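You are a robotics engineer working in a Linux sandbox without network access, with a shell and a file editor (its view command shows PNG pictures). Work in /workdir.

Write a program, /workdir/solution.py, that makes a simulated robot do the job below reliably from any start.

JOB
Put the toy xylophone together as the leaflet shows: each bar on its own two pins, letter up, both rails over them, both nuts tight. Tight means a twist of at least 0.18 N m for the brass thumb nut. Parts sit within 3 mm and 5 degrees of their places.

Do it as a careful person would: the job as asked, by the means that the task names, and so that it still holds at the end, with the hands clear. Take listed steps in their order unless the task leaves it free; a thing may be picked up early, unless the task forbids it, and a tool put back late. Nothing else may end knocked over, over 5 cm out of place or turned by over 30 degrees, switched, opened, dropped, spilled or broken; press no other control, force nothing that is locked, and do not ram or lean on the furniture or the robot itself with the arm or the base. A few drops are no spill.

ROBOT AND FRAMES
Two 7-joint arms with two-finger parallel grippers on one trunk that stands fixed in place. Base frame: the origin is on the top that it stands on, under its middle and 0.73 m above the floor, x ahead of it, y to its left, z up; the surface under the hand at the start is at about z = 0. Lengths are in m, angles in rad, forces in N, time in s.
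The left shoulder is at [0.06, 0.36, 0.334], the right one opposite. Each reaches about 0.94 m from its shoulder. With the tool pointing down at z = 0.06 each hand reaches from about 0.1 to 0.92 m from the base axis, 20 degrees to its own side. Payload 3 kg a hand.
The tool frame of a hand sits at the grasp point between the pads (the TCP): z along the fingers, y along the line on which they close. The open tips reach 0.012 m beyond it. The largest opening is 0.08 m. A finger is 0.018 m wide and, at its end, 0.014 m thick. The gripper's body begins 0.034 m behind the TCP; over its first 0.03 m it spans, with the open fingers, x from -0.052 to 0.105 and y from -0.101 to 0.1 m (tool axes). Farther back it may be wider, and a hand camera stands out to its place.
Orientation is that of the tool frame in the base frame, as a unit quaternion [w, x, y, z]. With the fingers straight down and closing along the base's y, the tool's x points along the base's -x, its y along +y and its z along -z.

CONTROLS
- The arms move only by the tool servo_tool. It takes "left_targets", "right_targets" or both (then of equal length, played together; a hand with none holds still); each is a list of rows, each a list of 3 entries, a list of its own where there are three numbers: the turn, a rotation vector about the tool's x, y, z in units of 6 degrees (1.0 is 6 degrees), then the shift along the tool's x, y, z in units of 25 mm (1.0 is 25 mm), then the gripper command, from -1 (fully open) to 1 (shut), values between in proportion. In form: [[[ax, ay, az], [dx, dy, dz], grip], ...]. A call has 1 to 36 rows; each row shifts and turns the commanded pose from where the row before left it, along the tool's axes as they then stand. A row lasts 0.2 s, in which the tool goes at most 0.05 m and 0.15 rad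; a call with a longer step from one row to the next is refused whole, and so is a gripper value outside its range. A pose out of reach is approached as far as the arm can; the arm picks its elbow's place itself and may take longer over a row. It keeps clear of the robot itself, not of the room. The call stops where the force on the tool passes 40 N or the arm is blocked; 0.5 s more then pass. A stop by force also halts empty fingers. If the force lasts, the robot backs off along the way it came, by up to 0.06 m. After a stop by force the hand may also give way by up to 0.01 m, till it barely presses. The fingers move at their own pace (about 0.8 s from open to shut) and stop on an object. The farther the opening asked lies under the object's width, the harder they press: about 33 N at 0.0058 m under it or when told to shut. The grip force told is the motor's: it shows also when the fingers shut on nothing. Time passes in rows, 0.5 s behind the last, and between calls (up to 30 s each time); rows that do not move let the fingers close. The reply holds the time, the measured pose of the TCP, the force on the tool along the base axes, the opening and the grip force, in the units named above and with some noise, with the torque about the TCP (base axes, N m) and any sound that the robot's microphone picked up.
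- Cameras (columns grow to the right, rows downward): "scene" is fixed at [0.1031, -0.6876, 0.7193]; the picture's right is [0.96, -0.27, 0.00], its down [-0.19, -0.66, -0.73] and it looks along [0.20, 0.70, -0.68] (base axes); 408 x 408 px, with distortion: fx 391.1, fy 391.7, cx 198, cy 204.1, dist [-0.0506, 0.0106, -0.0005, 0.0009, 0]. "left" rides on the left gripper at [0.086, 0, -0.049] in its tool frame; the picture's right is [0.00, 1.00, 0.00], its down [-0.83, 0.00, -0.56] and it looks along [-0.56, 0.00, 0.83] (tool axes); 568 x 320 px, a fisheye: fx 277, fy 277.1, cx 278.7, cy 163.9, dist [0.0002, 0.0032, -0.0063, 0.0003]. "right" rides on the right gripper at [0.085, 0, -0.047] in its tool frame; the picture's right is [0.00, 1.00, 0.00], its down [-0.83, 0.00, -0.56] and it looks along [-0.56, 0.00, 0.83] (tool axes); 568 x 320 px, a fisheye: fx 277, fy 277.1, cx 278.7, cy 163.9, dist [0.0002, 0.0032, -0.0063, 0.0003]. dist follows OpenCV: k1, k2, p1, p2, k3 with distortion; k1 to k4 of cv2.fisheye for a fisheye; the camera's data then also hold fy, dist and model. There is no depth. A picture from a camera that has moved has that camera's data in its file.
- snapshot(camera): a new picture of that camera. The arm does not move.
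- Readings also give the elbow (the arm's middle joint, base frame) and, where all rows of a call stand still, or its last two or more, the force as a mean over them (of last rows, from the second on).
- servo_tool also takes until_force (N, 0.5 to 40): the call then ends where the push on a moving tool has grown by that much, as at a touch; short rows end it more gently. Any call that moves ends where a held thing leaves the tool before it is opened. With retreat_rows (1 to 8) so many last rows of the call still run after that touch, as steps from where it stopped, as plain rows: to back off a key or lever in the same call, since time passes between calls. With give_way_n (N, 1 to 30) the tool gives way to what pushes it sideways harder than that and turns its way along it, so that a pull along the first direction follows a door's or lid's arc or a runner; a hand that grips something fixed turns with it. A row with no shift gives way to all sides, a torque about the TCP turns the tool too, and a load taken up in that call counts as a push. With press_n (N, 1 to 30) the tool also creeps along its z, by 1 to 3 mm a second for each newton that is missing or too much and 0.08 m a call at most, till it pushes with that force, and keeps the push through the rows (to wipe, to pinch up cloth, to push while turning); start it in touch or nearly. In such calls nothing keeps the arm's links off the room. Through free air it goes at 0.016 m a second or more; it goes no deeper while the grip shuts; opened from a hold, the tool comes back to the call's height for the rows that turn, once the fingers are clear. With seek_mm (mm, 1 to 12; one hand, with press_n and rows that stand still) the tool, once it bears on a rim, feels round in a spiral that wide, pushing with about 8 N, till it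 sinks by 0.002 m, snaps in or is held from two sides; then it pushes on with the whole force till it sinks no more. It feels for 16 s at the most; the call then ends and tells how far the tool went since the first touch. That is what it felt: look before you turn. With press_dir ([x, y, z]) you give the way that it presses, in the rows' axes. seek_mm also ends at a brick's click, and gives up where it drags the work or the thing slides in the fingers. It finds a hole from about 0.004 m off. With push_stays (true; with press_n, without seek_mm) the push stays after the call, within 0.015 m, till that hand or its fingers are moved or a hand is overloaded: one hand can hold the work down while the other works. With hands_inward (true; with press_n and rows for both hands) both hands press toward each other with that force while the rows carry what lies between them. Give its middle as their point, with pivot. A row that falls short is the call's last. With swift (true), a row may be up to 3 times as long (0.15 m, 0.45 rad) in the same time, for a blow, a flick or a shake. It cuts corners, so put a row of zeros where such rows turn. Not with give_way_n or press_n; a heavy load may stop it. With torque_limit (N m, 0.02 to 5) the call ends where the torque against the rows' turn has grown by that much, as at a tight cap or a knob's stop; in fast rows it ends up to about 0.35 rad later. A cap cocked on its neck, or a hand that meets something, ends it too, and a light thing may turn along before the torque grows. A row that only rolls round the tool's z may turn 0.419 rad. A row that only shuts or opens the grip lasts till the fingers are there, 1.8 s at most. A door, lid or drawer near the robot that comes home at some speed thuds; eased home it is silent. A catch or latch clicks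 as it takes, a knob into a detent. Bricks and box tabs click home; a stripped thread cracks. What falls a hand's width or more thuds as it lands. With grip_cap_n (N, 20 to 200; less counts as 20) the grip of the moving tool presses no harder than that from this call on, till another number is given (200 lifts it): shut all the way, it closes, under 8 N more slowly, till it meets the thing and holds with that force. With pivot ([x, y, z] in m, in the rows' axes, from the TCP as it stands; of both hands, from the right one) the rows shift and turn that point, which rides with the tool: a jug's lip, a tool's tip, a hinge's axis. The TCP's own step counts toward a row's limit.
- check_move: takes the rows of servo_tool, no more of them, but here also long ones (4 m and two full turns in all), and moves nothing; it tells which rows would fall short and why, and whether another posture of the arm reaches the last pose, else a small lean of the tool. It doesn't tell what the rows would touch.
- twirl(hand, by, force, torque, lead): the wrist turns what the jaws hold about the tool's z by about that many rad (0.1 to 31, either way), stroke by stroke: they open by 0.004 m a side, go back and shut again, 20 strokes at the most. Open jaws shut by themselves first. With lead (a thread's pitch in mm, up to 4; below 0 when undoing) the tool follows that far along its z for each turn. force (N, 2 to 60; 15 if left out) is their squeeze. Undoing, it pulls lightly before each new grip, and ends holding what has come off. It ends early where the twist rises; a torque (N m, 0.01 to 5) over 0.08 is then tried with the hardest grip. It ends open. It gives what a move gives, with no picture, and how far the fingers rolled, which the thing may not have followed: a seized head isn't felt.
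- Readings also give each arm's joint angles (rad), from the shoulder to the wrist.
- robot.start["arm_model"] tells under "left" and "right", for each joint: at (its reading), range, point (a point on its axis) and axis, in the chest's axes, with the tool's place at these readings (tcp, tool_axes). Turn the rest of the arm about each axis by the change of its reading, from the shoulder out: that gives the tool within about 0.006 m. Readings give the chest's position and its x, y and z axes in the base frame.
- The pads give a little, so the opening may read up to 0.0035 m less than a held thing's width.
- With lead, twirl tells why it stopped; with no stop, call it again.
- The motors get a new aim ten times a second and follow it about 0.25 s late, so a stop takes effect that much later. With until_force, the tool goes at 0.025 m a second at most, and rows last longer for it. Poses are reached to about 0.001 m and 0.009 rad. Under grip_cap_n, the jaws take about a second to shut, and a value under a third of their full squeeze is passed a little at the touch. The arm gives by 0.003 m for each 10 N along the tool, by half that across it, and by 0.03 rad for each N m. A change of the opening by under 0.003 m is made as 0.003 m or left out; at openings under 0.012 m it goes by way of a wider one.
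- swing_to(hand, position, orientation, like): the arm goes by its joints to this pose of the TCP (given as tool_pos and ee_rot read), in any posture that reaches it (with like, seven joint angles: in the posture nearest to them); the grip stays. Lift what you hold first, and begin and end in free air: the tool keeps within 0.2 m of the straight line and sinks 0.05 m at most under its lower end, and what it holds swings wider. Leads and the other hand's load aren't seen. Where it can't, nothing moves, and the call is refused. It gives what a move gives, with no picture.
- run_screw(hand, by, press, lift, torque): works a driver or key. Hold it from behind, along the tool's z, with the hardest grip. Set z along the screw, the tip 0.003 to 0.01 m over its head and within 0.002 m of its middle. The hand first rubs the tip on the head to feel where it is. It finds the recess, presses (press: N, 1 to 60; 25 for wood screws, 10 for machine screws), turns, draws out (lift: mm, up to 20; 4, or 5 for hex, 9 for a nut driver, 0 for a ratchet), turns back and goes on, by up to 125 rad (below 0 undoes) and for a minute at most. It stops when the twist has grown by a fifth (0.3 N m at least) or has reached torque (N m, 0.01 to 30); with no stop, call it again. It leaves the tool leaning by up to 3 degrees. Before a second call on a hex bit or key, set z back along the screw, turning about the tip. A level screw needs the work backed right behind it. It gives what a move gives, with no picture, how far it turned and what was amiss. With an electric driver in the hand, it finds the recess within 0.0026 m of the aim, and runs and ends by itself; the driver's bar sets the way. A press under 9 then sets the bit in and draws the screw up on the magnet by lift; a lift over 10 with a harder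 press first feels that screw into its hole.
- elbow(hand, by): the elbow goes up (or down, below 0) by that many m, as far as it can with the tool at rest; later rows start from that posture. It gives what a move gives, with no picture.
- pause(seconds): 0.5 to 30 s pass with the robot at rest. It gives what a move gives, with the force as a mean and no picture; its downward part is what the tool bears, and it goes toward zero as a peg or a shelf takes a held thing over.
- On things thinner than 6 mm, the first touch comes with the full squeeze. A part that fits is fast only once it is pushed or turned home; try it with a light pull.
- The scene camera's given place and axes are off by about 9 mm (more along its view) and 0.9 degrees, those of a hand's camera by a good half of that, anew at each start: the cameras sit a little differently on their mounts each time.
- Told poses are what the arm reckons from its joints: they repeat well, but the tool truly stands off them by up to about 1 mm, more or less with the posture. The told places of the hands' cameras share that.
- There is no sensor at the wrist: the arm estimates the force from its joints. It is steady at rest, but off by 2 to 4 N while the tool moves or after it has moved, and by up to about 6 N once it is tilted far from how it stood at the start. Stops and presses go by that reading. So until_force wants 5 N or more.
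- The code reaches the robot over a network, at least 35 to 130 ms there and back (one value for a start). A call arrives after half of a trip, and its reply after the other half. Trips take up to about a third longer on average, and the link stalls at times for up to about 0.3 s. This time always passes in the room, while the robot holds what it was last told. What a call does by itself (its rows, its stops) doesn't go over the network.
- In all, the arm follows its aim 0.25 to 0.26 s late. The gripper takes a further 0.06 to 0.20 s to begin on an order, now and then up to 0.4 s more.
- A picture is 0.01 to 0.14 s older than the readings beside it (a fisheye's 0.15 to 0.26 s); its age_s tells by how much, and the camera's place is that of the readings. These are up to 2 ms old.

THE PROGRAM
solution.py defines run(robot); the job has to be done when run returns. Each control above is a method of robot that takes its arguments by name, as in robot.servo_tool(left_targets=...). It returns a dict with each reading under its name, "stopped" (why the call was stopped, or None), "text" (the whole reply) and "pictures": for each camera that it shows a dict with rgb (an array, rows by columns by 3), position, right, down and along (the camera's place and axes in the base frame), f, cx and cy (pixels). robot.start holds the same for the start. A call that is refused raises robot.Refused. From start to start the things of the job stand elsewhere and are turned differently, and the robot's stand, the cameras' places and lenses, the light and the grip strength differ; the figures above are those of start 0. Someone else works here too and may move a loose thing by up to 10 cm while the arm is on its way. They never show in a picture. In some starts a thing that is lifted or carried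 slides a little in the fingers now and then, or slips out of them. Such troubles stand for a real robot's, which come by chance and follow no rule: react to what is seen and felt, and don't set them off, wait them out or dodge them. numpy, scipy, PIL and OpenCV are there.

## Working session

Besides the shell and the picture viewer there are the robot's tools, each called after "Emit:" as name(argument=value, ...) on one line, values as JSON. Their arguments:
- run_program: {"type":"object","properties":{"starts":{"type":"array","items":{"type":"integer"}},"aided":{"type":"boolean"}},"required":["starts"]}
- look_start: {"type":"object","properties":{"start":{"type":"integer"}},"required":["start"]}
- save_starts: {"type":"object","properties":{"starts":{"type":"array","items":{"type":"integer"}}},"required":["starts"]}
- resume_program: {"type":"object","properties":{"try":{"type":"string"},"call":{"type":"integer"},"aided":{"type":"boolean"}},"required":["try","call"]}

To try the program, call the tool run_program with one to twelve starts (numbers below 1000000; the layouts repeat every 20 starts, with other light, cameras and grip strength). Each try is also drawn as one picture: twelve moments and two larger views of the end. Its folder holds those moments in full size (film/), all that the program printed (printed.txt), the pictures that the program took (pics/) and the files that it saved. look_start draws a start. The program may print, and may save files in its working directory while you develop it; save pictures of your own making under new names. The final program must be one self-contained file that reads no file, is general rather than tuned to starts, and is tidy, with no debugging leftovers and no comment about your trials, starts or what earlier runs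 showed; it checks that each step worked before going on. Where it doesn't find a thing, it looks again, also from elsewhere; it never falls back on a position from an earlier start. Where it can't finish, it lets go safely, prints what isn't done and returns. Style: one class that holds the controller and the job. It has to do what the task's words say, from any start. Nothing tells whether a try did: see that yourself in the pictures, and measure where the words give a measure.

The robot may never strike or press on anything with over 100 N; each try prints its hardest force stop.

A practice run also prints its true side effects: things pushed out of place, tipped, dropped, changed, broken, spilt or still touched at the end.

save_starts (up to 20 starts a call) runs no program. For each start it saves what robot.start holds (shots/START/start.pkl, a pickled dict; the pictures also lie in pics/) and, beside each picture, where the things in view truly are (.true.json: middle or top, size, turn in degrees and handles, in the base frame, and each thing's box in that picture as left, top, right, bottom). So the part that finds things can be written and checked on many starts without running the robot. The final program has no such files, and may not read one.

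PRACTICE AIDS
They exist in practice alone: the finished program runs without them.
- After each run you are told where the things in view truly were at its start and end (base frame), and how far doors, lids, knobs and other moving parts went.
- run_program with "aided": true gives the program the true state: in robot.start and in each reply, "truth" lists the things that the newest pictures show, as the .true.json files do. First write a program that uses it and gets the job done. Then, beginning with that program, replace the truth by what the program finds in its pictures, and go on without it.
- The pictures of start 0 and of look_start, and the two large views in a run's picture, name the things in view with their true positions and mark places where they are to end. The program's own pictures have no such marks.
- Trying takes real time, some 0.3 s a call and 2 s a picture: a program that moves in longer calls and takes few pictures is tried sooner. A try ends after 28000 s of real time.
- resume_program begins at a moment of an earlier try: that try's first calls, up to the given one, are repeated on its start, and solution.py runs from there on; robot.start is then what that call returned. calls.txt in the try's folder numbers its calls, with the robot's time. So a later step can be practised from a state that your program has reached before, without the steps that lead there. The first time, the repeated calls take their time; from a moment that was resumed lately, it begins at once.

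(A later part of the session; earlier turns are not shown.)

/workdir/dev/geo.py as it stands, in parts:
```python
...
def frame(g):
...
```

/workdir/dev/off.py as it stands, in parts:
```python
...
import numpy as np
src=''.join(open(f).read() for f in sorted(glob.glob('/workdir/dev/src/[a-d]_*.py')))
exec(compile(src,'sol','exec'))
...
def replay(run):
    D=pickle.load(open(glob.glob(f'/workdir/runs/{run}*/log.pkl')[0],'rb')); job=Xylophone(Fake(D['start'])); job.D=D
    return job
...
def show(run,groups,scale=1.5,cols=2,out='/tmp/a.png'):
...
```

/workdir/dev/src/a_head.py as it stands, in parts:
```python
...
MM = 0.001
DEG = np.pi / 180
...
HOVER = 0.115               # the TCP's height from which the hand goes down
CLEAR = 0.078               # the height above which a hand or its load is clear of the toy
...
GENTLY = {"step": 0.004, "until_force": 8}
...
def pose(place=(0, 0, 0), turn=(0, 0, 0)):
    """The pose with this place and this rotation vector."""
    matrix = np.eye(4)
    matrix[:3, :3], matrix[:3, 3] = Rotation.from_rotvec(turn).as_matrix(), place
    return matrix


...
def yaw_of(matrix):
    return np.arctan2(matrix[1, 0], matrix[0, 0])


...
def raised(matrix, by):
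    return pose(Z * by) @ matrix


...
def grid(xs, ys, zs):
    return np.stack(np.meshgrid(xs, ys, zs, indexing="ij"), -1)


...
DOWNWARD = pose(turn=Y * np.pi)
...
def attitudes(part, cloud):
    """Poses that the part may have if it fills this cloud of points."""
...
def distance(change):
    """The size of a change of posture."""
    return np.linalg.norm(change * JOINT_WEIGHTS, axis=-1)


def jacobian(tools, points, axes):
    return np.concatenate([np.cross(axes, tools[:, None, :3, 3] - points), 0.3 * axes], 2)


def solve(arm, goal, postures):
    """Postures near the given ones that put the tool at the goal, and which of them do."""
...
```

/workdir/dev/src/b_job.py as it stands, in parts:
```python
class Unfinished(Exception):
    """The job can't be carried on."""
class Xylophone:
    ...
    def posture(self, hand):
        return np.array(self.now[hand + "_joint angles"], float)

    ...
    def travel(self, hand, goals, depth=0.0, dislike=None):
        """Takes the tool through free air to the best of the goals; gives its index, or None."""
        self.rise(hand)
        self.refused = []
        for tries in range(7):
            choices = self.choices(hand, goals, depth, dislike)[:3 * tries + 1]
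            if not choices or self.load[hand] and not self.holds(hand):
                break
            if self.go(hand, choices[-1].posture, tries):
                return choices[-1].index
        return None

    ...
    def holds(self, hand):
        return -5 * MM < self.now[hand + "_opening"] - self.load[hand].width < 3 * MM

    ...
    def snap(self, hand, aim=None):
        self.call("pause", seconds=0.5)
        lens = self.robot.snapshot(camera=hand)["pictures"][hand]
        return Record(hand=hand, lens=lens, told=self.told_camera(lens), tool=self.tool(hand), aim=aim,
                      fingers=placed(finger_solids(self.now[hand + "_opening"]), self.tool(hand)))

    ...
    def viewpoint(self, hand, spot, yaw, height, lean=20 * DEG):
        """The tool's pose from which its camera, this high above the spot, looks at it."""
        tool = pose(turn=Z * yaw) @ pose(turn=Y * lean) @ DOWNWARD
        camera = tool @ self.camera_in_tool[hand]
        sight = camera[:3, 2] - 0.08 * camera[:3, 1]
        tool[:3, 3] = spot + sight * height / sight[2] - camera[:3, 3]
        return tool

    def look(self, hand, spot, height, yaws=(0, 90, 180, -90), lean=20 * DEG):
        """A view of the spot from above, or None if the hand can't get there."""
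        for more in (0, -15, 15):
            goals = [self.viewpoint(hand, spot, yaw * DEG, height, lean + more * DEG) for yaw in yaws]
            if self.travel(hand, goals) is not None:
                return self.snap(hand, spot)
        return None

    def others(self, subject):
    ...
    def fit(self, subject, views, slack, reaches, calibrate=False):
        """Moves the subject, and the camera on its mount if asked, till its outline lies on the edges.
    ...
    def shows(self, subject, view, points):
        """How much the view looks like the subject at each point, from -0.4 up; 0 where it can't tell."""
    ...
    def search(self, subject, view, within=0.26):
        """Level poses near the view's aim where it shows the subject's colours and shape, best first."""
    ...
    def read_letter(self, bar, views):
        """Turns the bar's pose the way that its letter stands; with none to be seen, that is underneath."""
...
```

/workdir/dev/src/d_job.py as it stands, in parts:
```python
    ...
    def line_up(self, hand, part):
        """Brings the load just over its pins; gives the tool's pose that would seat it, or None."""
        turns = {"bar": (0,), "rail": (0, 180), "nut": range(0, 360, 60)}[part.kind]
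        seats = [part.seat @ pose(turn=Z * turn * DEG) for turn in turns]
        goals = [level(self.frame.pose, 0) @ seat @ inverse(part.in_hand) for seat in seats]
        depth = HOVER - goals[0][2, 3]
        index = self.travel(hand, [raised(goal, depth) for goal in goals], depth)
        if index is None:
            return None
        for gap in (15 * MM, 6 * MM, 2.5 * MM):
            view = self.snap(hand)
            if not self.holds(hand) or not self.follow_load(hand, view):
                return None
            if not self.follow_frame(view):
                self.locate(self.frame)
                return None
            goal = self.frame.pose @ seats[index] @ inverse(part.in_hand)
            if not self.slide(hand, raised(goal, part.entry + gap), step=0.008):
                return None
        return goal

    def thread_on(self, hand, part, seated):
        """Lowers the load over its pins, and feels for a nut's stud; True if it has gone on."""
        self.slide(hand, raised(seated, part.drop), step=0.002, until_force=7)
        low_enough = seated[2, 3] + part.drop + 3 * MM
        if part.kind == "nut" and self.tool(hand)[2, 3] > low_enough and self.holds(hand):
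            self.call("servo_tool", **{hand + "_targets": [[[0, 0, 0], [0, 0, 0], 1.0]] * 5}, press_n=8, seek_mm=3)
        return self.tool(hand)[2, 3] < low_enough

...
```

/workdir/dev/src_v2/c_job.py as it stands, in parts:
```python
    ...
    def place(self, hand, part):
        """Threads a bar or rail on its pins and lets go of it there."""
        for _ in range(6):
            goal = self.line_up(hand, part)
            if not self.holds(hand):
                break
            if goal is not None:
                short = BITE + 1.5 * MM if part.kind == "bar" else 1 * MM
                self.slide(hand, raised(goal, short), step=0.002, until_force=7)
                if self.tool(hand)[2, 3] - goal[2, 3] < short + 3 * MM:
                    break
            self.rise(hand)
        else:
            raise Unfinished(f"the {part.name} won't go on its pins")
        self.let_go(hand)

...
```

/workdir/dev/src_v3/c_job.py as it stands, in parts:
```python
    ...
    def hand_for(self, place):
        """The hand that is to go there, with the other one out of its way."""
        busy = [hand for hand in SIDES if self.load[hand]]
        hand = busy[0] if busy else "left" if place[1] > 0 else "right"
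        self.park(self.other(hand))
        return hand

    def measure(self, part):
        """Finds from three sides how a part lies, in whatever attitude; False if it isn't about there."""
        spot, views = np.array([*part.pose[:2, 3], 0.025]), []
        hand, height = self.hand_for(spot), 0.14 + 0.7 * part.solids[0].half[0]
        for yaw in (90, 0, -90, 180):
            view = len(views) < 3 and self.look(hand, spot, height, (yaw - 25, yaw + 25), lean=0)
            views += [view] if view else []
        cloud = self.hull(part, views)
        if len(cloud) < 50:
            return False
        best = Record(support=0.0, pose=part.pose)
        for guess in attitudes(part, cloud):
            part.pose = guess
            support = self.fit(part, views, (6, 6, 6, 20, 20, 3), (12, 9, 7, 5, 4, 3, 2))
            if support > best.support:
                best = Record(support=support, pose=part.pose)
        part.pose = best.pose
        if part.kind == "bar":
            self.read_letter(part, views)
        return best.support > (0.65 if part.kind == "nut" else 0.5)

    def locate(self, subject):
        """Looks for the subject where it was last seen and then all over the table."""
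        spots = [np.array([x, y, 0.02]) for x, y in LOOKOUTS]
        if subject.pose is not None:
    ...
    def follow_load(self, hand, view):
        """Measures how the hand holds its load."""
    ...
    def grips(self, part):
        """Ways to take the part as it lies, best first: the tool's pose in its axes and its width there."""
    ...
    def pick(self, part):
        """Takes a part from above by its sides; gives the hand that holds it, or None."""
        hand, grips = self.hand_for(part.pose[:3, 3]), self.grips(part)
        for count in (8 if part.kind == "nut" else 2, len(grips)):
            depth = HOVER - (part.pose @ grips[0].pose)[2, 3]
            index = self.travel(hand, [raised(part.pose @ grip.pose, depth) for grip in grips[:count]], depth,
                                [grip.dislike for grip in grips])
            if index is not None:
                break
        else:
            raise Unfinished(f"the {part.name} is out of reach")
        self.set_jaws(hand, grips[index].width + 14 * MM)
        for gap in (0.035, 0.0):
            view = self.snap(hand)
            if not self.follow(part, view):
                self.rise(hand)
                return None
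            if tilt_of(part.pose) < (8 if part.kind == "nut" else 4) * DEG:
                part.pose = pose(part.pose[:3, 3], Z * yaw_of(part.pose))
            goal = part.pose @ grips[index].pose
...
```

```bash
cd /workdir/dev && f=../runs/025_start1/out.txt; p(){ sed -n "$1p" $f | grep -v "TRUTH\|joints allow\|NOTE head" | cut -c1-${2:-200}; echo ...; }; p 1,30; p 94,103 330; p 379,451
```

```text
>locate frame t=0.0 n=0
   travel left 0 [369.7  10.4 264.6] q [ 0.5 -0.   0.2  2.2  0.3  1.2  0.6] risk [0.] calls 1 cpu 0.5
   fit#0 v0 frame 0.69 [264.    7.1   3.5] r[ -0.7   0.3 -88.4] d [-2.2 -0.9  3.5] r[-0.6 -0.3 -1.4] 
   fit#6 v0 frame 0.69 [194.5   5.2   4.3] r[ 0.1  0.6 91.6] d [2.7 0.5 4.3] r[0.5 0.3 1.6] 
<locate None
>calibrate left t=2.9 n=3
   travel left 0 [233.5  44.6 138.6] q [ 0.6 -0.   0.3  2.6  0.4  0.9  0.4] risk [0.1] calls 1 cpu 0.5
   travel left 1 [195.3 -41.6 159.2] q [-0.5  1.   1.6  2.6 -1.4  1.  -2.3] risk [0.1] calls 3 cpu 0.5
   travel left 1 [189.8  54.8 158.6] q [-1.3  0.4  2.4  2.9 -0.7  0.6 -1.1] risk [1.] calls 2 cpu 0.5
   travel left 1 [207.2 -85.2 138.7] q [ 0.1  0.9  1.3  2.1 -0.8  1.4  0.6] risk [0.1] calls 3 cpu 0.5
   fit#8 v1 frame 0.44 [194.3   7.1   0. ] r[-0.   0.  91.6] d [1.8 0.2 0. ] r[-0.  0. -0.] mount [-0.1 -3.5  1.8] r[-0.2  0.2  0. ]
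  >locate frame t=26.6 n=20
     travel left 0 [204.1   7.1 263.6] q [-0.9  0.8  2.   2.6 -0.5  1.1  1.5] risk [0.1] calls 2 cpu 0.6
     fit#9 v5 frame 0.86 [264.2   7.    1.5] r[ -0.7   0.1 -88.5] d [-1.9  1.8  1.5] r[-0.5 -0.3 -1.5] 
  <locate None
   travel left 0 [306.  -54.  138.1] q [-0.3  0.9  1.3  2.2 -0.7  1.2  1.2] risk [0.] calls 2 cpu 0.5
   travel left 0 [263.3  60.2 159.1] q [-0.3 -1.   1.4  2.8  1.3  1.1  1.4] risk [0.3] calls 3 cpu 0.5
   travel left 1 [262.4 -43.9 159. ] q [-0.4  0.8  1.5  2.5 -1.2  1.1 -0.9] risk [0.] calls 4 cpu 0.6
   travel left 0 [251.4  16.8 138.4] q [-0.3  0.9  1.5  2.4 -1.1  1.5  0.1] risk [0.] calls 1 cpu 0.6
   fit#10 v6 frame 0.91 [263.7   9.1   0. ] r[  0.   -0.  -88.6] d [-2.1 -0.5  0. ] r[ 0.  -0.  -0.1] mount [-0.1 -4.3  1.9] r[-0.5  0.2  0.2]
...
>put_on orange bar t=166.8 n=115
  >pick orange bar t=166.8 n=115
     swing 0 tilt 46 46 0 rot 65 z 0.24 0.12 0.12 dev 0.03 [ 1.1 -0.2 -0.7  2.6  2.   0.1  0.6] [ 0.5  0.1 -0.3  0.3  0.7 -0.5  0.3] [ 230.3 -295.8  115. ] err 0.30
     swing 0 tilt 44 44 0 rot 50 z 0.24 0.12 0.12 dev 0.03 [ 1.5 -0.3 -1.   2.5  2.   0.   1.2] [ 0.1  0.1 -0.1  0.3  0.6 -0.4 -0.2] [ 230.3 -295.8  115. ] err 0.18
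     travel right 1 [ 230.8 -296.   114.1] q [ 1.5 -0.1 -1.   2.9  2.8 -0.4  0.8] risk [7.7] calls 17 cpu 1.6
     fit#62 v23 orange bar 0.96 [ 230.1 -295.2   20.1] r[-0.1  0.2  1.1] d [-0.2  0.6  1.3] r[-0.1  0.2 -0. ] 
     NOTE right hand out of reach, approached as far as the arm can row 1 (row 1: the arm would meet the robot's body; short by 0.007 m and 0.0 rad)
     slide False [ 230.1 -295.2   65.1] err [ 0.7 -0.7 47.1] [-0.11, -0.12, 0.25] F [0.1, 0.7, 0.7] op 0.0385 q [ 1.5 -0.1 -1.   2.9  2.8 -0.4  0.8]
  <pick None
...
>put_on teal bar t=577.8 n=416
  >pick teal bar t=577.8 n=416
     travel right None [265.   28.7 114.3] q [-0.6 -0.6  1.9  2.5  0.9  0.7  0.4] risk [0.1] calls 0 cpu 0.5
     swing 0 tilt 32 32 0 rot 67 z 0.17 0.11 0.11 dev 0.04 [-1.2  0.   1.8  2.6  1.9  0.   0.8] [-0.4  0.3  0.1  0.3  0.5 -0.5  0.2] [ 248.7 -345.8  115. ] err 0.12
     travel right 12 [ 283.3 -345.4  114.6] q [-1.4  0.3  1.7  2.8  2.3 -0.5 -2.1] risk [1.5] calls 10 cpu 13.4
     fit#170 v58 teal bar 0.96 [ 232.6 -344.8   19.2] r[-0.1 -0.2  1.1] d [1.2 1.3 0.3] r[ 0.  -0.2 -0. ] 
     slide True [ 284.4 -343.8   64.2] err [0.4 0.3 0.4] [0.11, 0.0, 0.14] F [2.3, 0.0, 0.9] op 0.0381 q [-0.8  0.3  1.1  2.9  2.1 -0.3 -1.8]
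     fit#171 v59 teal bar 0.95 [ 232.3 -344.7   20. ] r[ 0.1 -0.1  1. ] d [-0.3  0.1  0.9] r[ 0.1 -0.1 -0.1] 
     slide True [ 284.2 -343.8   30. ] err [-1.2  0.5 -0.7] [-0.0, 0.34, -0.35] F [-0.7, -1.2, 1.0] op 0.0381 q [ 0.2  0.3  0.2  2.9  2.  -0.1 -1.6]
     slide True [ 283.4 -344.4  115. ] err [-0.2  0.6 -0.9] [0.0, -0.11, 0.23] F [-0.8, -1.0, -1.1] op 0.0231 q [-1.3  0.4  1.7  2.8  2.3 -0.5 -2.1]
  <pick right
  >place right teal bar t=614.2 n=435
    >line_up right teal bar t=614.2 n=435
       travel right 0 [316.4  -9.8 114.7] q [-0.7 -0.8  1.8  2.5  1.2  0.9  0.1] risk [0.2] calls 7 cpu 1.1
       fit#172 v60 teal bar 0.76 [264.9 -11.3 105.6] r[ 0.1 -0.   1.3] d [0.1 0.  0.6] r[ 0.  -0.2 -0.1] 
       fit#173 v60 frame 0.92 [264.4   8.7   0.3] r[ -0.   -0.  -88.5] d [-0.  -0.1  0.3] r[ 0. -0. -0.] 
       slide True [316.7 -10.4  75.4] err [ 0.1 -1.3 -0. ] [0.14, -0.13, -0.21] F [0.3, 0.3, -0.5] op 0.0231 q [-0.8 -0.8  1.9  2.5  1.3  0.8  0.1]
       fit#174 v61 teal bar 0.75 [265.  -12.7  66.6] r[0.1 0.1 1.3] d [0.2 0.1 0.3] r[-0.   0.1  0. ] 
       fit#175 v61 frame 0.86 [264.7   8.9   0.2] r[ -0.1  -0.  -88.5] d [-0.2  0.3  0.2] r[-0.  -0.1  0. ] 
       slide True [316.8 -10.3  66.2] err [ 0.4  0.1 -0.7] [-0.39, -0.15, 0.36] F [-0.2, -0.1, 0.6] op 0.0231 q [-0.8 -0.8  1.9  2.5  1.3  0.8  0.1]
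       fit#176 v62 teal bar 0.34 [265.3 -12.   56.9] r[-0.3 -0.2  1.8] d [-0.2 -0.3  0.4] r[ 0.  -0.1 -0.1] 
    <line_up None
    >line_up right teal bar t=630.1 n=450
       slide True [317.1 -10.1 115. ] err [-0.5  0.   0.1] [-0.0, 0.0, -0.0] F [-0.6, -0.1, -0.1] op 0.0231 q [-0.7 -0.8  1.8  2.5  1.1  0.9  0.1]
       travel right 0 [317.  -10.3 115. ] q [-0.7 -0.8  1.8  2.5  1.1  0.8  0.1] risk [0.2] calls 2 cpu 0.3
       fit#177 v63 teal bar 0.76 [265.2 -11.2 105.8] r[ 0.1 -0.1  1.3] d [-0.   0.1 -0.1] r[-0.  -0.1 -0. ] 
       fit#178 v63 frame 0.91 [264.7   8.7   0.2] r[ -0.   -0.  -88.5] d [0.2 0.  0.2] r[ 0. -0.  0.] 
       slide True [316.9 -10.6  75.2] err [ 0.  -0.5  0.2] [0.01, -0.01, 0.21] F [0.0, -0.7, 2.1] op 0.0231 q [-0.8 -0.8  1.9  2.5  1.2  0.8  0.1]
       fit#179 v64 teal bar 0.77 [264.8 -12.5  66.4] r[-0.   0.1  1.8] d [-0.2 -0.2  0.1] r[0.  0.1 0. ] 
       fit#180 v64 frame 0.87 [264.5   8.8   0.1] r[ -0.1  -0.  -88.5] d [-0.1 -0.2  0.1] r[-0.  -0.1 -0. ] 
       slide True [316.9 -10.4  66.1] err [0.8 0.4 0.1] [0.05, 0.09, -0.18] F [-0.2, -0.5, 1.1] op 0.0231 q [-0.8 -0.8  2.   2.5  1.3  0.8  0.1]
       fit#181 v65 teal bar 0.34 [265.3 -11.5  57. ] r[-0.  -0.2  1.2] d [-0.3 -0.2 -0.3] r[-0.  -0.3 -0.1] 
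    <line_up None
    >line_up right teal bar t=639.2 n=460
       slide True [317.5 -10.2 115. ] err [-0.6 -0.1  0.2] [0.0, 0.0, 0.11] F [1.6, 1.0, -1.0] op 0.0231 q [-0.7 -0.8  1.8  2.5  1.1  0.8  0.1]
       travel right 0 [317.  -10.3 115. ] q [-0.7 -0.8  1.8  2.5  1.1  0.8  0.1] risk [0.2] calls 2 cpu 0.3
       fit#182 v66 teal bar 0.74 [265.1 -11.4 105.9] r[-0.  -0.1  1.3] d [ 0.1  0.1 -0.2] r[-0.  -0.2 -0. ] 
       fit#183 v66 frame 0.92 [264.5   8.8   0.2] r[ -0.   -0.  -88.5] d [0.  0.  0.2] r[-0. -0.  0.] 
       slide True [316.9 -10.4  75.2] err [ 0.2  0.  -0.1] [-0.1, -0.1, 0.36] F [-0.1, 0.6, 1.4] op 0.0231 q [-0.8 -0.8  1.9  2.5  1.2  0.8  0.1]
       fit#184 v67 teal bar 0.81 [265.  -12.1  66.1] r[-0.1  0.1  1.8] d [-0.  0.  0.] r[ 0.   0.2 -0.1] 
       fit#185 v67 frame 0.86 [264.7   8.8   0.1] r[ -0.   -0.  -88.5] d [0.  0.1 0.1] r[-0. -0.  0.] 
       slide True [317.  -10.4  66.2] err [0.7 0.5 0.2] [-0.09, 0.12, -0.31] F [-0.6, -0.2, 0.7] op 0.0231 q [-0.9 -0.8  2.   2.5  1.3  0.8  0.1]
       fit#186 v68 teal bar 0.37 [266.4 -11.1  57.4] r[-0.1  0.3  1.2] d [ 0.7 -0.1  0. ] r[0.  0.2 0. ] 
    <line_up None
    >line_up right teal bar t=648.3 n=470
       slide True [317.5  -9.9 115. ] err [-1.2 -0.2 -0.8] [0.0, 0.0, 0.0] F [-0.9, -0.2, -0.1] op 0.0231 q [-0.7 -0.7  1.8  2.5  1.1  0.8  0.1]
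       travel right 0 [316.6 -10.1 115. ] q [-0.7 -0.7  1.8  2.5  1.1  0.8  0.2] risk [0.2] calls 2 cpu 0.3
       fit#187 v69 teal bar 0.46 [264.9 -11.5 106. ] r[-0.1 -0.3  1.2] d [ 0.1 -0.4 -0. ] r[-0.  -0.4  0. ] 
    <line_up None
    >set_down right t=652.0 n=474
       travel right 0 [343.7 -59.2 224.1] q [-0.8 -0.9  1.4  2.4  1.   1.6 -0. ] risk [0.] calls 2 cpu 0.6
       swing 0 tilt 4 4 0 rot 53 z 0.11 0.11 0.13 dev 0.00 [-0.9 -0.9  1.7  2.5  1.2  1.  -0.8] [-0.  -0.   0.  -0.2  0.   0.  -0.8] [385.2  40.2 125.8] err 0.22
       swing 0 tilt 1 14 14 rot 87 z 0.12 0.12 0.13 dev 0.05 [-0.9 -0.9  1.8  2.3  1.2  1.  -1.3] [ 0.9  0.6  0.2  0.3 -0.3 -0.8 -0.4] [-58.   87.4 132.9] err 0.45
       travel right 0 [362.6 118.4 114.3] q [-1.2 -0.6  2.2  2.1  0.8  0.8 -2.1] risk [0.2] calls 15 cpu 7.4
       slide True [362.8 118.6  28.7] err [ 0.7 -0.3  0.9] [-0.22, -0.09, 0.09] F [0.1, -0.3, 0.8] op 0.0231 q [-1.4 -0.8  2.4  2.1  0.9  0.7 -2.2]
       STOP servo_tool stopped in row 9 (right hand): the force on the tool changed by as much as was asked; the commanded pose now l
       slide False [362.8 118.6  12.7] err [0.  0.4 0.8] [-0.22, -0.09, 0.09] F [-0.2, 1.1, 2.6] op 0.0231 q [-1.4 -0.8  2.4  2.   0.9  0.6 -2.2]
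       slide True [362.8 119.  115. ] err [-0.4 -0.8  0.5] [0.0, 0.0, -0.0] F [0.3, -0.7, 0.6] op 0.031 q [-1.2 -0.6  2.2  2.1  0.8  0.8 -2.1]
    <set_down None
  <place False
...
```

```bash
cd /workdir/dev && f=../runs/025_start1/out.txt; p(){ sed -n "$1p" $f | grep -v "TRUTH\|joints allow\|NOTE head" | cut -c1-${2:-200}; echo ...; }; p 619,640; p 750,832
```

```text
  >pick pink bar t=879.3 n=653
     swing 0 tilt 32 32 0 rot 65 z 0.19 0.11 0.11 dev 0.02 [-1.4  0.2  1.7  2.6  1.5 -0.1  0.9] [-0.2  0.1  0.3  0.3  1.1 -0.3  0. ] [241.8 324.8 115. ] err 0.31
     swing 0 tilt 41 41 0 rot 51 z 0.22 0.12 0.12 dev 0.03 [-1.5  0.2  1.9  2.5  1.9  0.   1. ] [-0.1  0.   0.1  0.4  0.7 -0.4 -0.1] [241.8 324.8 115. ] err 0.21
     swing 0 tilt 56 56 0 rot 65 z 0.31 0.11 0.11 dev 0.05 [-1.5  0.2  1.9  2.4  1.9  0.2  1.1] [-0.1 -0.   0.1  0.5  0.7 -0.6 -0.2] [241.8 324.8 115. ] err 0.28
     swing 0 tilt 59 59 0 rot 68 z 0.33 0.11 0.11 dev 0.06 [-1.4  0.4  1.9  2.4  1.6  0.1  1.4] [-0.2 -0.1  0.1  0.5  0.9 -0.6 -0.4] [241.8 324.8 115. ] err 0.21
     swing 0 tilt 70 70 0 rot 80 z 0.39 0.12 0.12 dev 0.07 [-1.4  0.4  1.9  2.3  1.7  0.2  1.3] [-0.2 -0.2  0.1  0.6  0.9 -0.6 -0.3] [241.8 324.8 115. ] err 0.30
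     swing 0 tilt 71 71 0 rot 82 z 0.40 0.11 0.11 dev 0.08 [-1.3  0.5  1.9  2.3  1.6  0.2  1.3] [-0.3 -0.3  0.1  0.6  1.  -0.6 -0.4] [241.8 324.8 115. ] err 0.29
     swing 0 tilt 75 75 0 rot 90 z 0.45 0.11 0.11 dev 0.09 [-1.4  0.5  2.   2.2  1.5  0.3  1.3] [-0.2 -0.3  0.   0.7  1.1 -0.7 -0.3] [241.8 324.8 115. ] err 0.35
     travel left None [369.1 250.7 146.4] q [-1.5  0.3  2.   2.8  2.2 -0.2  1.2] risk [10.8] calls 50 cpu 4.0
     swing 0 tilt 22 22 0 rot 25 z 0.15 0.11 0.11 dev 0.01 [-1.5  0.3  2.   2.8  2.2 -0.2  1.2] [ 0.  -0.1 -0.1  0.1  0.4 -0.2 -0.2] [248.9 324.7 115. ] err 0.10
     travel left 9 [284.2 324.4 114.4] q [-1.2  0.2  1.6  2.8  2.5 -0.4 -2.2] risk [1.1] calls 8 cpu 13.1
     fit#255 v96 pink bar 0.96 [242.1 325.7  20.4] r[ 0.4  0.3 -0.2] d [ 0.3  0.9 -0. ] r[-0.   0.2  0. ] 
     slide True [285.  325.5  65.4] err [0.1 0.4 0.4] [0.11, 0.11, 0.0] F [0.5, 1.2, 1.4] op 0.0378 q [-0.6  0.3  1.   2.8  2.2 -0.3 -1.8]
     fit#256 v97 pink bar 0.95 [242.4 325.7  20.5] r[ 0.   0.1 -0.3] d [ 0.3 -0.   0.2] r[ 0.   0.1 -0. ] 
     slide True [285.3 325.5  30.5] err [-0.5 -0.4 -0.4] [-0.34, -0.11, 0.16] F [-1.7, -0.3, 1.9] op 0.0378 q [ 0.3  0.3  0.2  2.9  2.  -0.1 -1.6]
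     slide True [284.4 325.  115. ] err [ 1.1 -0.3  0.3] [0.34, -0.34, -0.23] F [0.1, -0.2, 0.6] op 0.0231 q [-1.3  0.3  1.6  2.8  2.4 -0.5 -2.1]
  <pick left
  >place left pink bar t=959.4 n=720
    >line_up left pink bar t=959.4 n=720
       travel left 0 [ 310.  -109.5  114.5] q [-0.9 -0.7  2.   2.2  0.9  0.8  0.5] risk [0.2] calls 7 cpu 0.8
...
  <place True
  >check_seat keeper rail  t=1045.5 n=789
     fit#291 v110 frame 0.86 [263.2  10.9  -0.2] r[ -0.   -0.  -88.7] d [-1.3 -0.3 -0.2] r[-0.  -0.  -0.1] 
     fit#292 v110 keeper rail 0.45 [228.9  10.1  52.7] r[  0.    0.  -85.4] d [0.2 0.5 0.9] r[-0.   0.1 -0. ] 
    >measure keeper rail t=1045.5 n=789
       travel left 1 [251.8 -40.6 223.6] q [-0.5  1.   1.7  2.5 -1.1  1.2 -2.4] risk [0.] calls 1 cpu 0.5
       travel left 1 [179.  -13.7 224.3] q [ 1.  -0.3  0.3  2.7  0.1  0.7  1.6] risk [0.2] calls 4 cpu 0.5
       travel left 0 [252.8  59.6 223.8] q [-0.1 -1.   1.2  2.7  1.   1.2 -1.7] risk [0.2] calls 3 cpu 0.5
       fit#293 v111 keeper rail 0.93 [229.3   9.8  52.2] r[ -0.9   0.6 -85.3] d [ 3.5  3.4 -2. ] r[-1.   0.3  0.2] 
       fit#294 v111 keeper rail 0.93 [229.3   9.8  52.2] r[ -0.6   0.4 -85.3] d [ 3.5  2.  -3.4] r[-30.6   0.4   0.1] 
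       fit#295 v111 keeper rail 0.93 [229.3   9.8  52.2] r[ -1.1   0.9 -85.3] d [3.5 3.9 0. ] r[28.7  0.3  0.3] 
       fit#296 v111 keeper rail 0.93 [229.3   9.8  52.2] r[ -0.3   0.1 -85.3] d [ 3.5  0.1 -4. ] r[-60.2   0.4  -0. ] 
       fit#297 v111 keeper rail 0.92 [229.2   9.8  52.2] r[ -1.5   1.2 -85.3] d [3.5 3.4 2. ] r[58.3  0.2  0.3] 
       fit#298 v111 keeper rail 0.91 [229.2   9.8  52.2] r[ 131.1 -120.9   -2.1] d [ 3.5 -1.9 -3.4] r[87.9 -0.1 -0.4] 
       fit#299 v111 keeper rail 0.93 [229.3   9.8  52.2] r[ -0.9   0.6 -85.3] d [ 0.9  3.4 -2. ] r[-0.9  0.3  0.2] 
       fit#300 v111 keeper rail 0.93 [229.3   9.8  52.2] r[ -0.6   0.4 -85.3] d [ 0.9  2.  -3.4] r[-30.6   0.4   0.1] 
       fit#301 v111 keeper rail 0.93 [229.3   9.8  52.2] r[ -1.1   0.9 -85.3] d [0.9 3.9 0. ] r[28.7  0.3  0.3] 
       fit#302 v111 keeper rail 0.93 [229.3   9.8  52.2] r[ -0.3   0.1 -85.3] d [ 0.9  0.1 -4. ] r[-60.2   0.4  -0. ] 
       fit#303 v111 keeper rail 0.92 [229.2   9.7  52.2] r[ -1.4   1.1 -85.3] d [0.9 3.4 2. ] r[58.4  0.2  0.3] 
       fit#304 v111 keeper rail 0.91 [229.2   9.7  52.2] r[ 131.1 -120.8   -2.2] d [ 0.9 -1.9 -3.4] r[87.8 -0.1 -0.4] 
       fit#305 v111 keeper rail 0.93 [229.3   9.8  52.2] r[ -0.9   0.6 -85.3] d [ 6.   3.4 -1.9] r[-0.9  0.3  0.2] 
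       fit#306 v111 keeper rail 0.93 [229.3   9.8  52.2] r[ -0.6   0.4 -85.3] d [ 6.   2.  -3.4] r[-30.6   0.4   0.1] 
       fit#307 v111 keeper rail 0.93 [229.2   9.8  52.2] r[ -1.2   0.9 -85.3] d [6.  3.9 0. ] r[28.7  0.3  0.3] 
       fit#308 v111 keeper rail 0.93 [229.3   9.8  52.2] r[ -0.3   0.1 -85.3] d [ 6.   0.1 -4. ] r[-60.3   0.4  -0. ] 
       fit#309 v111 keeper rail 0.92 [229.2   9.8  52.2] r[ -1.4   1.1 -85.3] d [6.  3.4 2. ] r[58.4  0.2  0.3] 
       fit#310 v111 keeper rail 0.91 [229.2   9.8  52.2] r[ 131.1 -120.9   -2.1] d [ 6.  -1.9 -3.4] r[87.9 -0.1 -0.4] 
    <measure True
  <check_seat None
<put_on None
>put_on keeper rail t=1067.0 n=803
  >pick keeper rail t=1067.0 n=803
     travel right 1 [ 311.6 -394.5  114.5] q [-1.2  0.2  1.2  2.7  2.7 -0.4  0.4] risk [1.2] calls 4 cpu 0.5
     fit#311 v114 keeper rail 0.96 [ 290.  -393.7   19.9] r[-0.1 -0.   1.1] d [ 0.2  1.  -0.4] r[-0.  -0.2 -0. ] 
     slide True [ 312.  -393.3   64.9] err [-0.4  0.6  0.6] [-0.0, 0.23, -0.06] F [0.9, -0.1, 1.4] op 0.031 q [-0.8  0.3  0.8  2.7  2.3 -0.3  0.8]
     fit#312 v115 keeper rail 0.88 [ 289.8 -393.7   20.2] r[ 0.  -0.2  1.1] d [-0.2 -0.   0.3] r[ 0.  -0.2  0. ] 
     slide True [ 311.8 -393.3   30.2] err [-0.2 -0.1 -0.5] [-0.12, 0.23, -0.07] F [-0.8, -0.4, 1.3] op 0.031 q [-0.4  0.3  0.5  2.7  2.1 -0.2  1.1]
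     STOP servo_tool stopped in row 5 (right hand): the held thing left the tool; the commanded pose is now the measured one
     slide False [ 311.6 -393.3  115. ] err [  0.3  -0.1 -41. ] [-0.11, -0.12, 0.23] F [0.7, -0.1, -0.6] op 0.0 q [-0.9  0.3  0.9  2.7  2.4 -0.3  0.8]
     slide True [ 311.7 -393.6  115. ] err [-0.4 -0.2 -1.1] [-0.0, -0.0, -0.0] F [1.0, 0.2, 1.0] op 0.0229 q [-1.2  0.2  1.2  2.7  2.6 -0.4  0.5]
  <pick None
  >measure keeper rail t=1094.3 n=820
     travel right 1 [ 312.3 -444.2  225.1] q [-1.2 -1.3  1.   3.   1.   1.4 -3.1] risk [1.6] calls 4 cpu 0.5
     travel right None [ 312.6 -444.1  225.1] q [-1.2 -1.3  1.   3.   1.   1.4 -3.1] risk [1.6] calls 0 cpu 0.4
     travel right None [ 312.6 -444.1  225.1] q [-1.2 -1.3  1.   3.   1.   1.4 -3.1] risk [1.6] calls 0 cpu 0.4
     travel right 0 [ 295.6 -396.1  203.5] q [-1.2 -1.3  1.1  2.9  0.9  1.6 -0.6] risk [0.8] calls 2 cpu 0.4
     swing 0 tilt 15 15 0 rot 91 z 0.20 0.20 0.22 dev 0.00 [-1.2 -1.3  1.1  2.9  0.9  1.6 -0.6] [ 0.4 -0.2 -0.1  0.1  0.1 -0.1  1.8] [ 313.9 -344.   224.7] err 1.36
     swing 0 tilt 28 28 0 rot 32 z 0.17 0.17 0.22 dev 0.01 [ 1.8  1.1 -1.7  2.6  1.1  1.7  0.9] [ 0.4  0.5 -0.3  0.4  0.  -0.   0.2] [ 313.8 -344.2  224.6] err 0.29
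     swing 0 tilt 35 35 0 rot 49 z 0.44 0.22 0.22 dev 0.04 [-0.4 -1.1  0.6  2.6  1.1  1.6  1.3] [-0.5 -0.5  0.5  0.4 -0.  -0.  -0.1] [ 313.8 -344.2  224.6] err 0.31
     swing 0 tilt 36 36 0 rot 51 z 0.37 0.22 0.22 dev 0.05 [-0.8 -1.2  1.   2.4  1.4  2.1  1.4] [-0.2 -0.5  0.2  0.6 -0.2 -0.4 -0.2] [ 313.8 -344.2  224.6] err 0.43
     swing 0 tilt 44 44 0 rot 44 z 0.16 0.16 0.22 dev 0.02 [ 1.6  1.  -1.6  2.5  1.2  1.9  1.1] [ 0.5  0.7 -0.4  0.5 -0.1 -0.1  0.1] [ 313.8 -344.2  224.6] err 0.38
     swing 0 tilt 54 54 0 rot 82 z 0.54 0.22 0.22 dev 0.08 [-0.4 -1.2  0.3  2.6  1.3  2.   1. ] [-0.6 -0.5  0.8  0.4 -0.1 -0.2  0.2] [ 313.7 -344.2  224.6] err 0.24
     swing 0 tilt 46 46 0 rot 47 z 0.16 0.15 0.22 dev 0.03 [ 1.6  0.9 -1.5  2.5  1.2  1.9  1.1] [ 0.6  0.8 -0.4  0.5 -0.  -0.1  0.1] [ 313.8 -344.2  224.6] err 0.43
     travel right None [ 341.1 -307.8  167. ] q [ 1.9  1.3 -1.8  2.7  1.2  1.8  1.1] risk [2.3] calls 66 cpu 4.1
     swing 0 tilt 24 24 15 rot 31 z 0.17 0.17 0.25 dev 0.01 [ 1.9  1.3 -1.8  2.7  1.2  1.8  1.1] [ 0.5  0.  -0.2 -0.  -0.3 -0.3  0.5] [ 353.7 -258.8  248.6] err 0.37
     travel right 0 [ 353.6 -258.8  248.4] q [ 1.6 -1.1 -1.1  2.7 -0.9  1.6 -3.1] risk [0.2] calls 9 cpu 0.8
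     fit#313 v116 keeper rail 0.05 [ 247.8 -536.3   43.4] r[-13.   10.1 -14.3] d [ 0.  -1.9 11.8] r[-13.8   5.3  -3.2] 
     fit#314 v116 keeper rail 0.10 [ 245.6 -541.6   43.5] r[ 18.9   4.1 -12.1] d [-1.1 -0.6 14.1] r[-11.6   2.5  -0.7] 
     fit#315 v116 keeper rail 0.13 [ 247.4 -537.9   42. ] r[-31.8  16.3 -16.1] d [ 0.1 -8.3  7.3] r[-3.1 10.7 -3.2] 
     fit#316 v116 keeper rail 0.05 [ 247.5 -535.2   32.7] r[ 63.  -13.5 -17.4] d [0.2 0.5 1.4] r[  4.3 -10.8   0.6] 
     fit#317 v116 keeper rail 0.09 [ 247.9 -539.6   41.6] r[-49.6  18.9 -13.7] d [  0.9 -11.4   0.6] r[ 8.8 11.   1.4] 
     fit#318 v116 keeper rail 0.05 [ 248.  -536.4   34.8] r[ 94.3 -12.2 -14.9] d [0.8 3.3 2. ] r[ 5.  -5.3  1.3] 
     fit#319 v116 keeper rail 0.03 [ 246.7 -535.7   43.7] r[-13.3  10.  -14.1] d [-0.1 -1.5 12.1] r[-14.1   5.2  -3. ] 
     fit#320 v116 keeper rail 0.10 [ 243.9 -542.1   43.4] r[ 20.2   4.  -12.2] d [-1.6 -1.4 14.3] r[-10.3   2.5  -0.8] 
     fit#321 v116 keeper rail 0.11 [ 245.5 -536.9   42.5] r[-30.2  15.6 -15.8] d [-1. -8.  8.] r[-1.4 10.  -3. ] 
     fit#322 v116 keeper rail 0.04 [ 246.5 -534.9   32.6] r[ 63.5 -13.6 -17.3] d [0.2 0.4 1.2] r[  4.8 -10.7   0.7] 
     fit#323 v116 keeper rail 0.12 [ 247.3 -539.3   41.8] r[-49.2  18.8 -13.7] d [  1.3 -11.4   0.9] r[ 9.3 10.9  1.3] 
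     fit#324 v116 keeper rail 0.05 [ 246.9 -536.5   34.6] r[ 94.1 -12.2 -14.9] d [0.7 3.1 2.3] r[ 4.8 -5.3  1.3] 
     fit#325 v116 keeper rail 0.06 [ 248.2 -536.6   43.1] r[-12.9  10.1 -14.3] d [-0.5 -2.2 11.7] r[-13.7   5.3  -3.2] 
     fit#326 v116 keeper rail 0.10 [ 246.4 -541.8   43.5] r[ 19.9   4.  -12.1] d [-1.3 -0.6 14.2] r[-10.6   2.5  -0.7] 
     fit#327 v116 keeper rail 0.14 [ 247.8 -538.2   41.8] r[-32.5  16.5 -16.1] d [-0.5 -8.4  7. ] r[-3.8 10.8 -3.2] 
     fit#328 v116 keeper rail 0.05 [ 248.5 -535.4   32.7] r[ 63.1 -13.6 -17.5] d [0.1 0.6 1.4] r[  4.4 -10.9   0.6] 
     fit#329 v116 keeper rail 0.07 [ 248.6 -540.    41.5] r[-50.9  19.1 -13.5] d [  0.7 -11.4   0.4] r[ 7.5 11.   1.5] 
     fit#330 v116 keeper rail 0.05 [ 249.1 -536.2   34.9] r[ 93.8 -12.1 -14.8] d [0.7 3.5 1.6] r[ 4.5 -5.2  1.3] 
  <measure False
...
```

```bash
cd /workdir/dev && cat > ed.py <<'E'
A,B,C,D,E=['/workdir/dev/src/'+n for n in ('a_head.py','b_job.py','c_job.py','d_job.py','e_run.py')]
def sub(f,a,b):
    s=open(f).read(); assert s.count(a)==1,(f,a,s.count(a)); open(f,'w').write(s.replace(a,b))
def method(f,name,text):
    """replace a whole method"""
    import re
    s=open(f).read(); a=s.index(f'    def {name}('); m=re.search(r'\n\n(    (def |@|# ---)|\n|$)',s[a:]); b=a+m.start()+1 if m else len(s)
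    open(f,'w').write(s[:a]+text.lstrip('\n')+s[b:])
E
python3 - <<'E'
from ed import *
method(B,'choices','''
    def choices(self, hand, goals, depth, dislike):
        """Postures for the goals, best first, from which the tool can also go down by depth."""
        arm, found = self.arms[hand], []
        for index in np.argsort(dislike):
            if found and dislike[index] > max(found[0].cost - 1, min(dislike)):
                break
            seeds = self.chance.uniform(*arm.limits, (600, 7))
            seeds[:100] = self.posture(hand) + self.chance.normal(0, 0.4, (100, 7)) * [1, 1, 1, 1, 1, 1, 5]
            high, good = solve(arm, goals[index], seeds)
            low, reached = solve(arm, raised(goals[index], -depth), high)
            cost = dislike[index] + 0.15 * distance(high - self.posture(hand)) + 0.3 * distance(low - high)
            for postures, floor in ((high, CLEAR), (low, -1)):
                risk, hits, chain = self.risk(hand, postures, floor)
                cost += risk + 0.02 / (np.linalg.svd(jacobian(*chain), compute_uv=False)[:, -1] + 0.01)
                good &= reached & ~hits
            found += [Record(cost=c, posture=q, index=index) for c, q in zip(cost[good], high[good])]
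            found.sort(key=lambda choice: choice.cost)
        return found
''')
sub(B,"self.choices(hand, goals, depth, dislike)[:3 * tries + 1]","self.choices(hand, goals, depth, dislike or [0] * len(goals))[:3 * tries + 1]")
method(B,'look','''
    def look(self, hand, spot, height, yaws=(0, 90, 180, -90), lean=20 * DEG):
        """A view of the spot from above, or None if the hand can't get there."""
        ways = list(product(yaws, (0, -15, 15, 30), (0, 0.06)))
        goals = [self.viewpoint(hand, spot, yaw * DEG, height + up, lean + more * DEG) for yaw, more, up in ways]
        index = self.travel(hand, goals, dislike=[abs(more) / 15 + up / 0.04 for _, more, up in ways])
        return None if index is None else self.snap(hand, spot)
''')
method(B,'hull','''
    def hulls(self, part, views):
        """The largest lumps of points near the part's last place that all the views show in its colours."""
        reach = np.arange(-1, 1, 0.02) * (part.solids[0].half[0] + 0.035)
        points = grid(part.pose[0, 3] + reach, part.pose[1, 3] + reach, np.arange(0, CLEAR, 2 * MM))
        inside, votes = np.ones(points.shape[:3], bool), np.zeros(points.shape[:3])
        for view in views:
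            shown = self.shows(part, view, points[inside])
            votes[inside] += shown > 0
            inside[inside] = shown >= 0
        inside &= votes >= 2
        lumps, _ = ndimage.label(ndimage.binary_dilation(inside, iterations=1 if part.kind == "nut" else 3))
        sizes = np.bincount(lumps[inside], minlength=1)
        return [points[inside & (lumps == label)] for label in np.argsort(-sizes)[:3] if sizes[label] >= 50]
''')
method(C,'measure','''
    def measure(self, part):
        """Finds from three sides how a part lies, in whatever attitude; False if it isn't about there."""
        spot, views = np.array([*part.pose[:2, 3], 0.025]), []
        hand, height = self.hand_for(spot), 0.14 + 0.7 * part.solids[0].half[0]
        for yaw in (90, 0, -90, 180):
            view = len(views) < 3 and self.look(hand, spot, height, (yaw - 25, yaw + 25), lean=0)
            views += [view] if view else []
        best, enough = Record(support=0.0, pose=part.pose), 0.65 if part.kind == "nut" else 0.5
        for cloud in self.hulls(part, views):
            for guess in [best.pose, *attitudes(part, cloud)]:
                part.pose = guess
                support = self.fit(part, views, (6, 6, 6, 20, 20, 3), (12, 9, 7, 5, 4, 3, 2))
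                if support > best.support:
                    best = Record(support=support, pose=part.pose)
            if best.support > 0.75:
                break
        part.pose = best.pose
        if part.kind == "bar":
            self.read_letter(part, views)
        if part.kind == "rail":
            part.pose = min(part.pose, part.pose @ DOWNWARD, key=tilt_of)
        return best.support > enough
''')
sub(C,'''        for count in (8 if part.kind == "nut" else 2, len(grips)):
            depth = HOVER - (part.pose @ grips[0].pose)[2, 3]
            index = self.travel(hand, [raised(part.pose @ grip.pose, depth) for grip in grips[:count]], depth,
                                [grip.dislike for grip in grips])
            if index is not None:
                break
        else:
            raise Unfinished(f"the {part.name} is out of reach")
''','''        depth = HOVER - (part.pose @ grips[0].pose)[2, 3]
        index = self.travel(hand, [raised(part.pose @ grip.pose, depth) for grip in grips], depth,
                            [grip.dislike for grip in grips])
        if index is None:
            raise Unfinished(f"the {part.name} is out of reach")
''')
sub(D,'''            if not self.holds(hand) or not self.follow_load(hand, view):
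                return None
''','''            if not self.holds(hand):
                return None
            self.follow_load(hand, view)
''')
sub(D,"raised(goal, part.entry + gap), step=0.008)","raised(goal, part.entry + gap), **GENTLY)")
sub(D,"press_n=8, seek_mm=3","press_n=6, seek_mm=2")
E
cat > t14.py <<'E'
from off import *
job=replay('025_start1'); v=job.D['views'][0]; job.frame.pose=None
for g in job.search(job.frame,v):
    job.frame.pose=g.pose; s=job.fit(job.frame,[v],(8,8,10,1,1,3),(8,6,4,3,2)); print(round(g.score,2),round(s,2),job.frame.pose[:3,3]*1000,yaw_of(job.frame.pose)/DEG)
show('025_start1',[0,6,176,292],1.3)
E
python3 t14.py
```

```text
0.5 0.69 [264.01   7.11   3.51] -88.44602594306778
0.38 0.07 [264.34  17.43   7.94] -88.45309108406589
0.32 0.08 [263.93 -10.77  -2.35] -88.39665668407066
0.23 0.15 [263.66 -23.55  -7.17] -88.39103566523481
0.23 0.15 [263.08 -37.18 -13.9 ] -88.47769937225925
0.23 0.12 [265.52  50.45  23.11] -88.54221934635669
0.23 0.69 [194.54   5.25   4.34] 91.57078662335559
0.22 0.27 [333.88   8.66   3.02] 91.57315981649973
```

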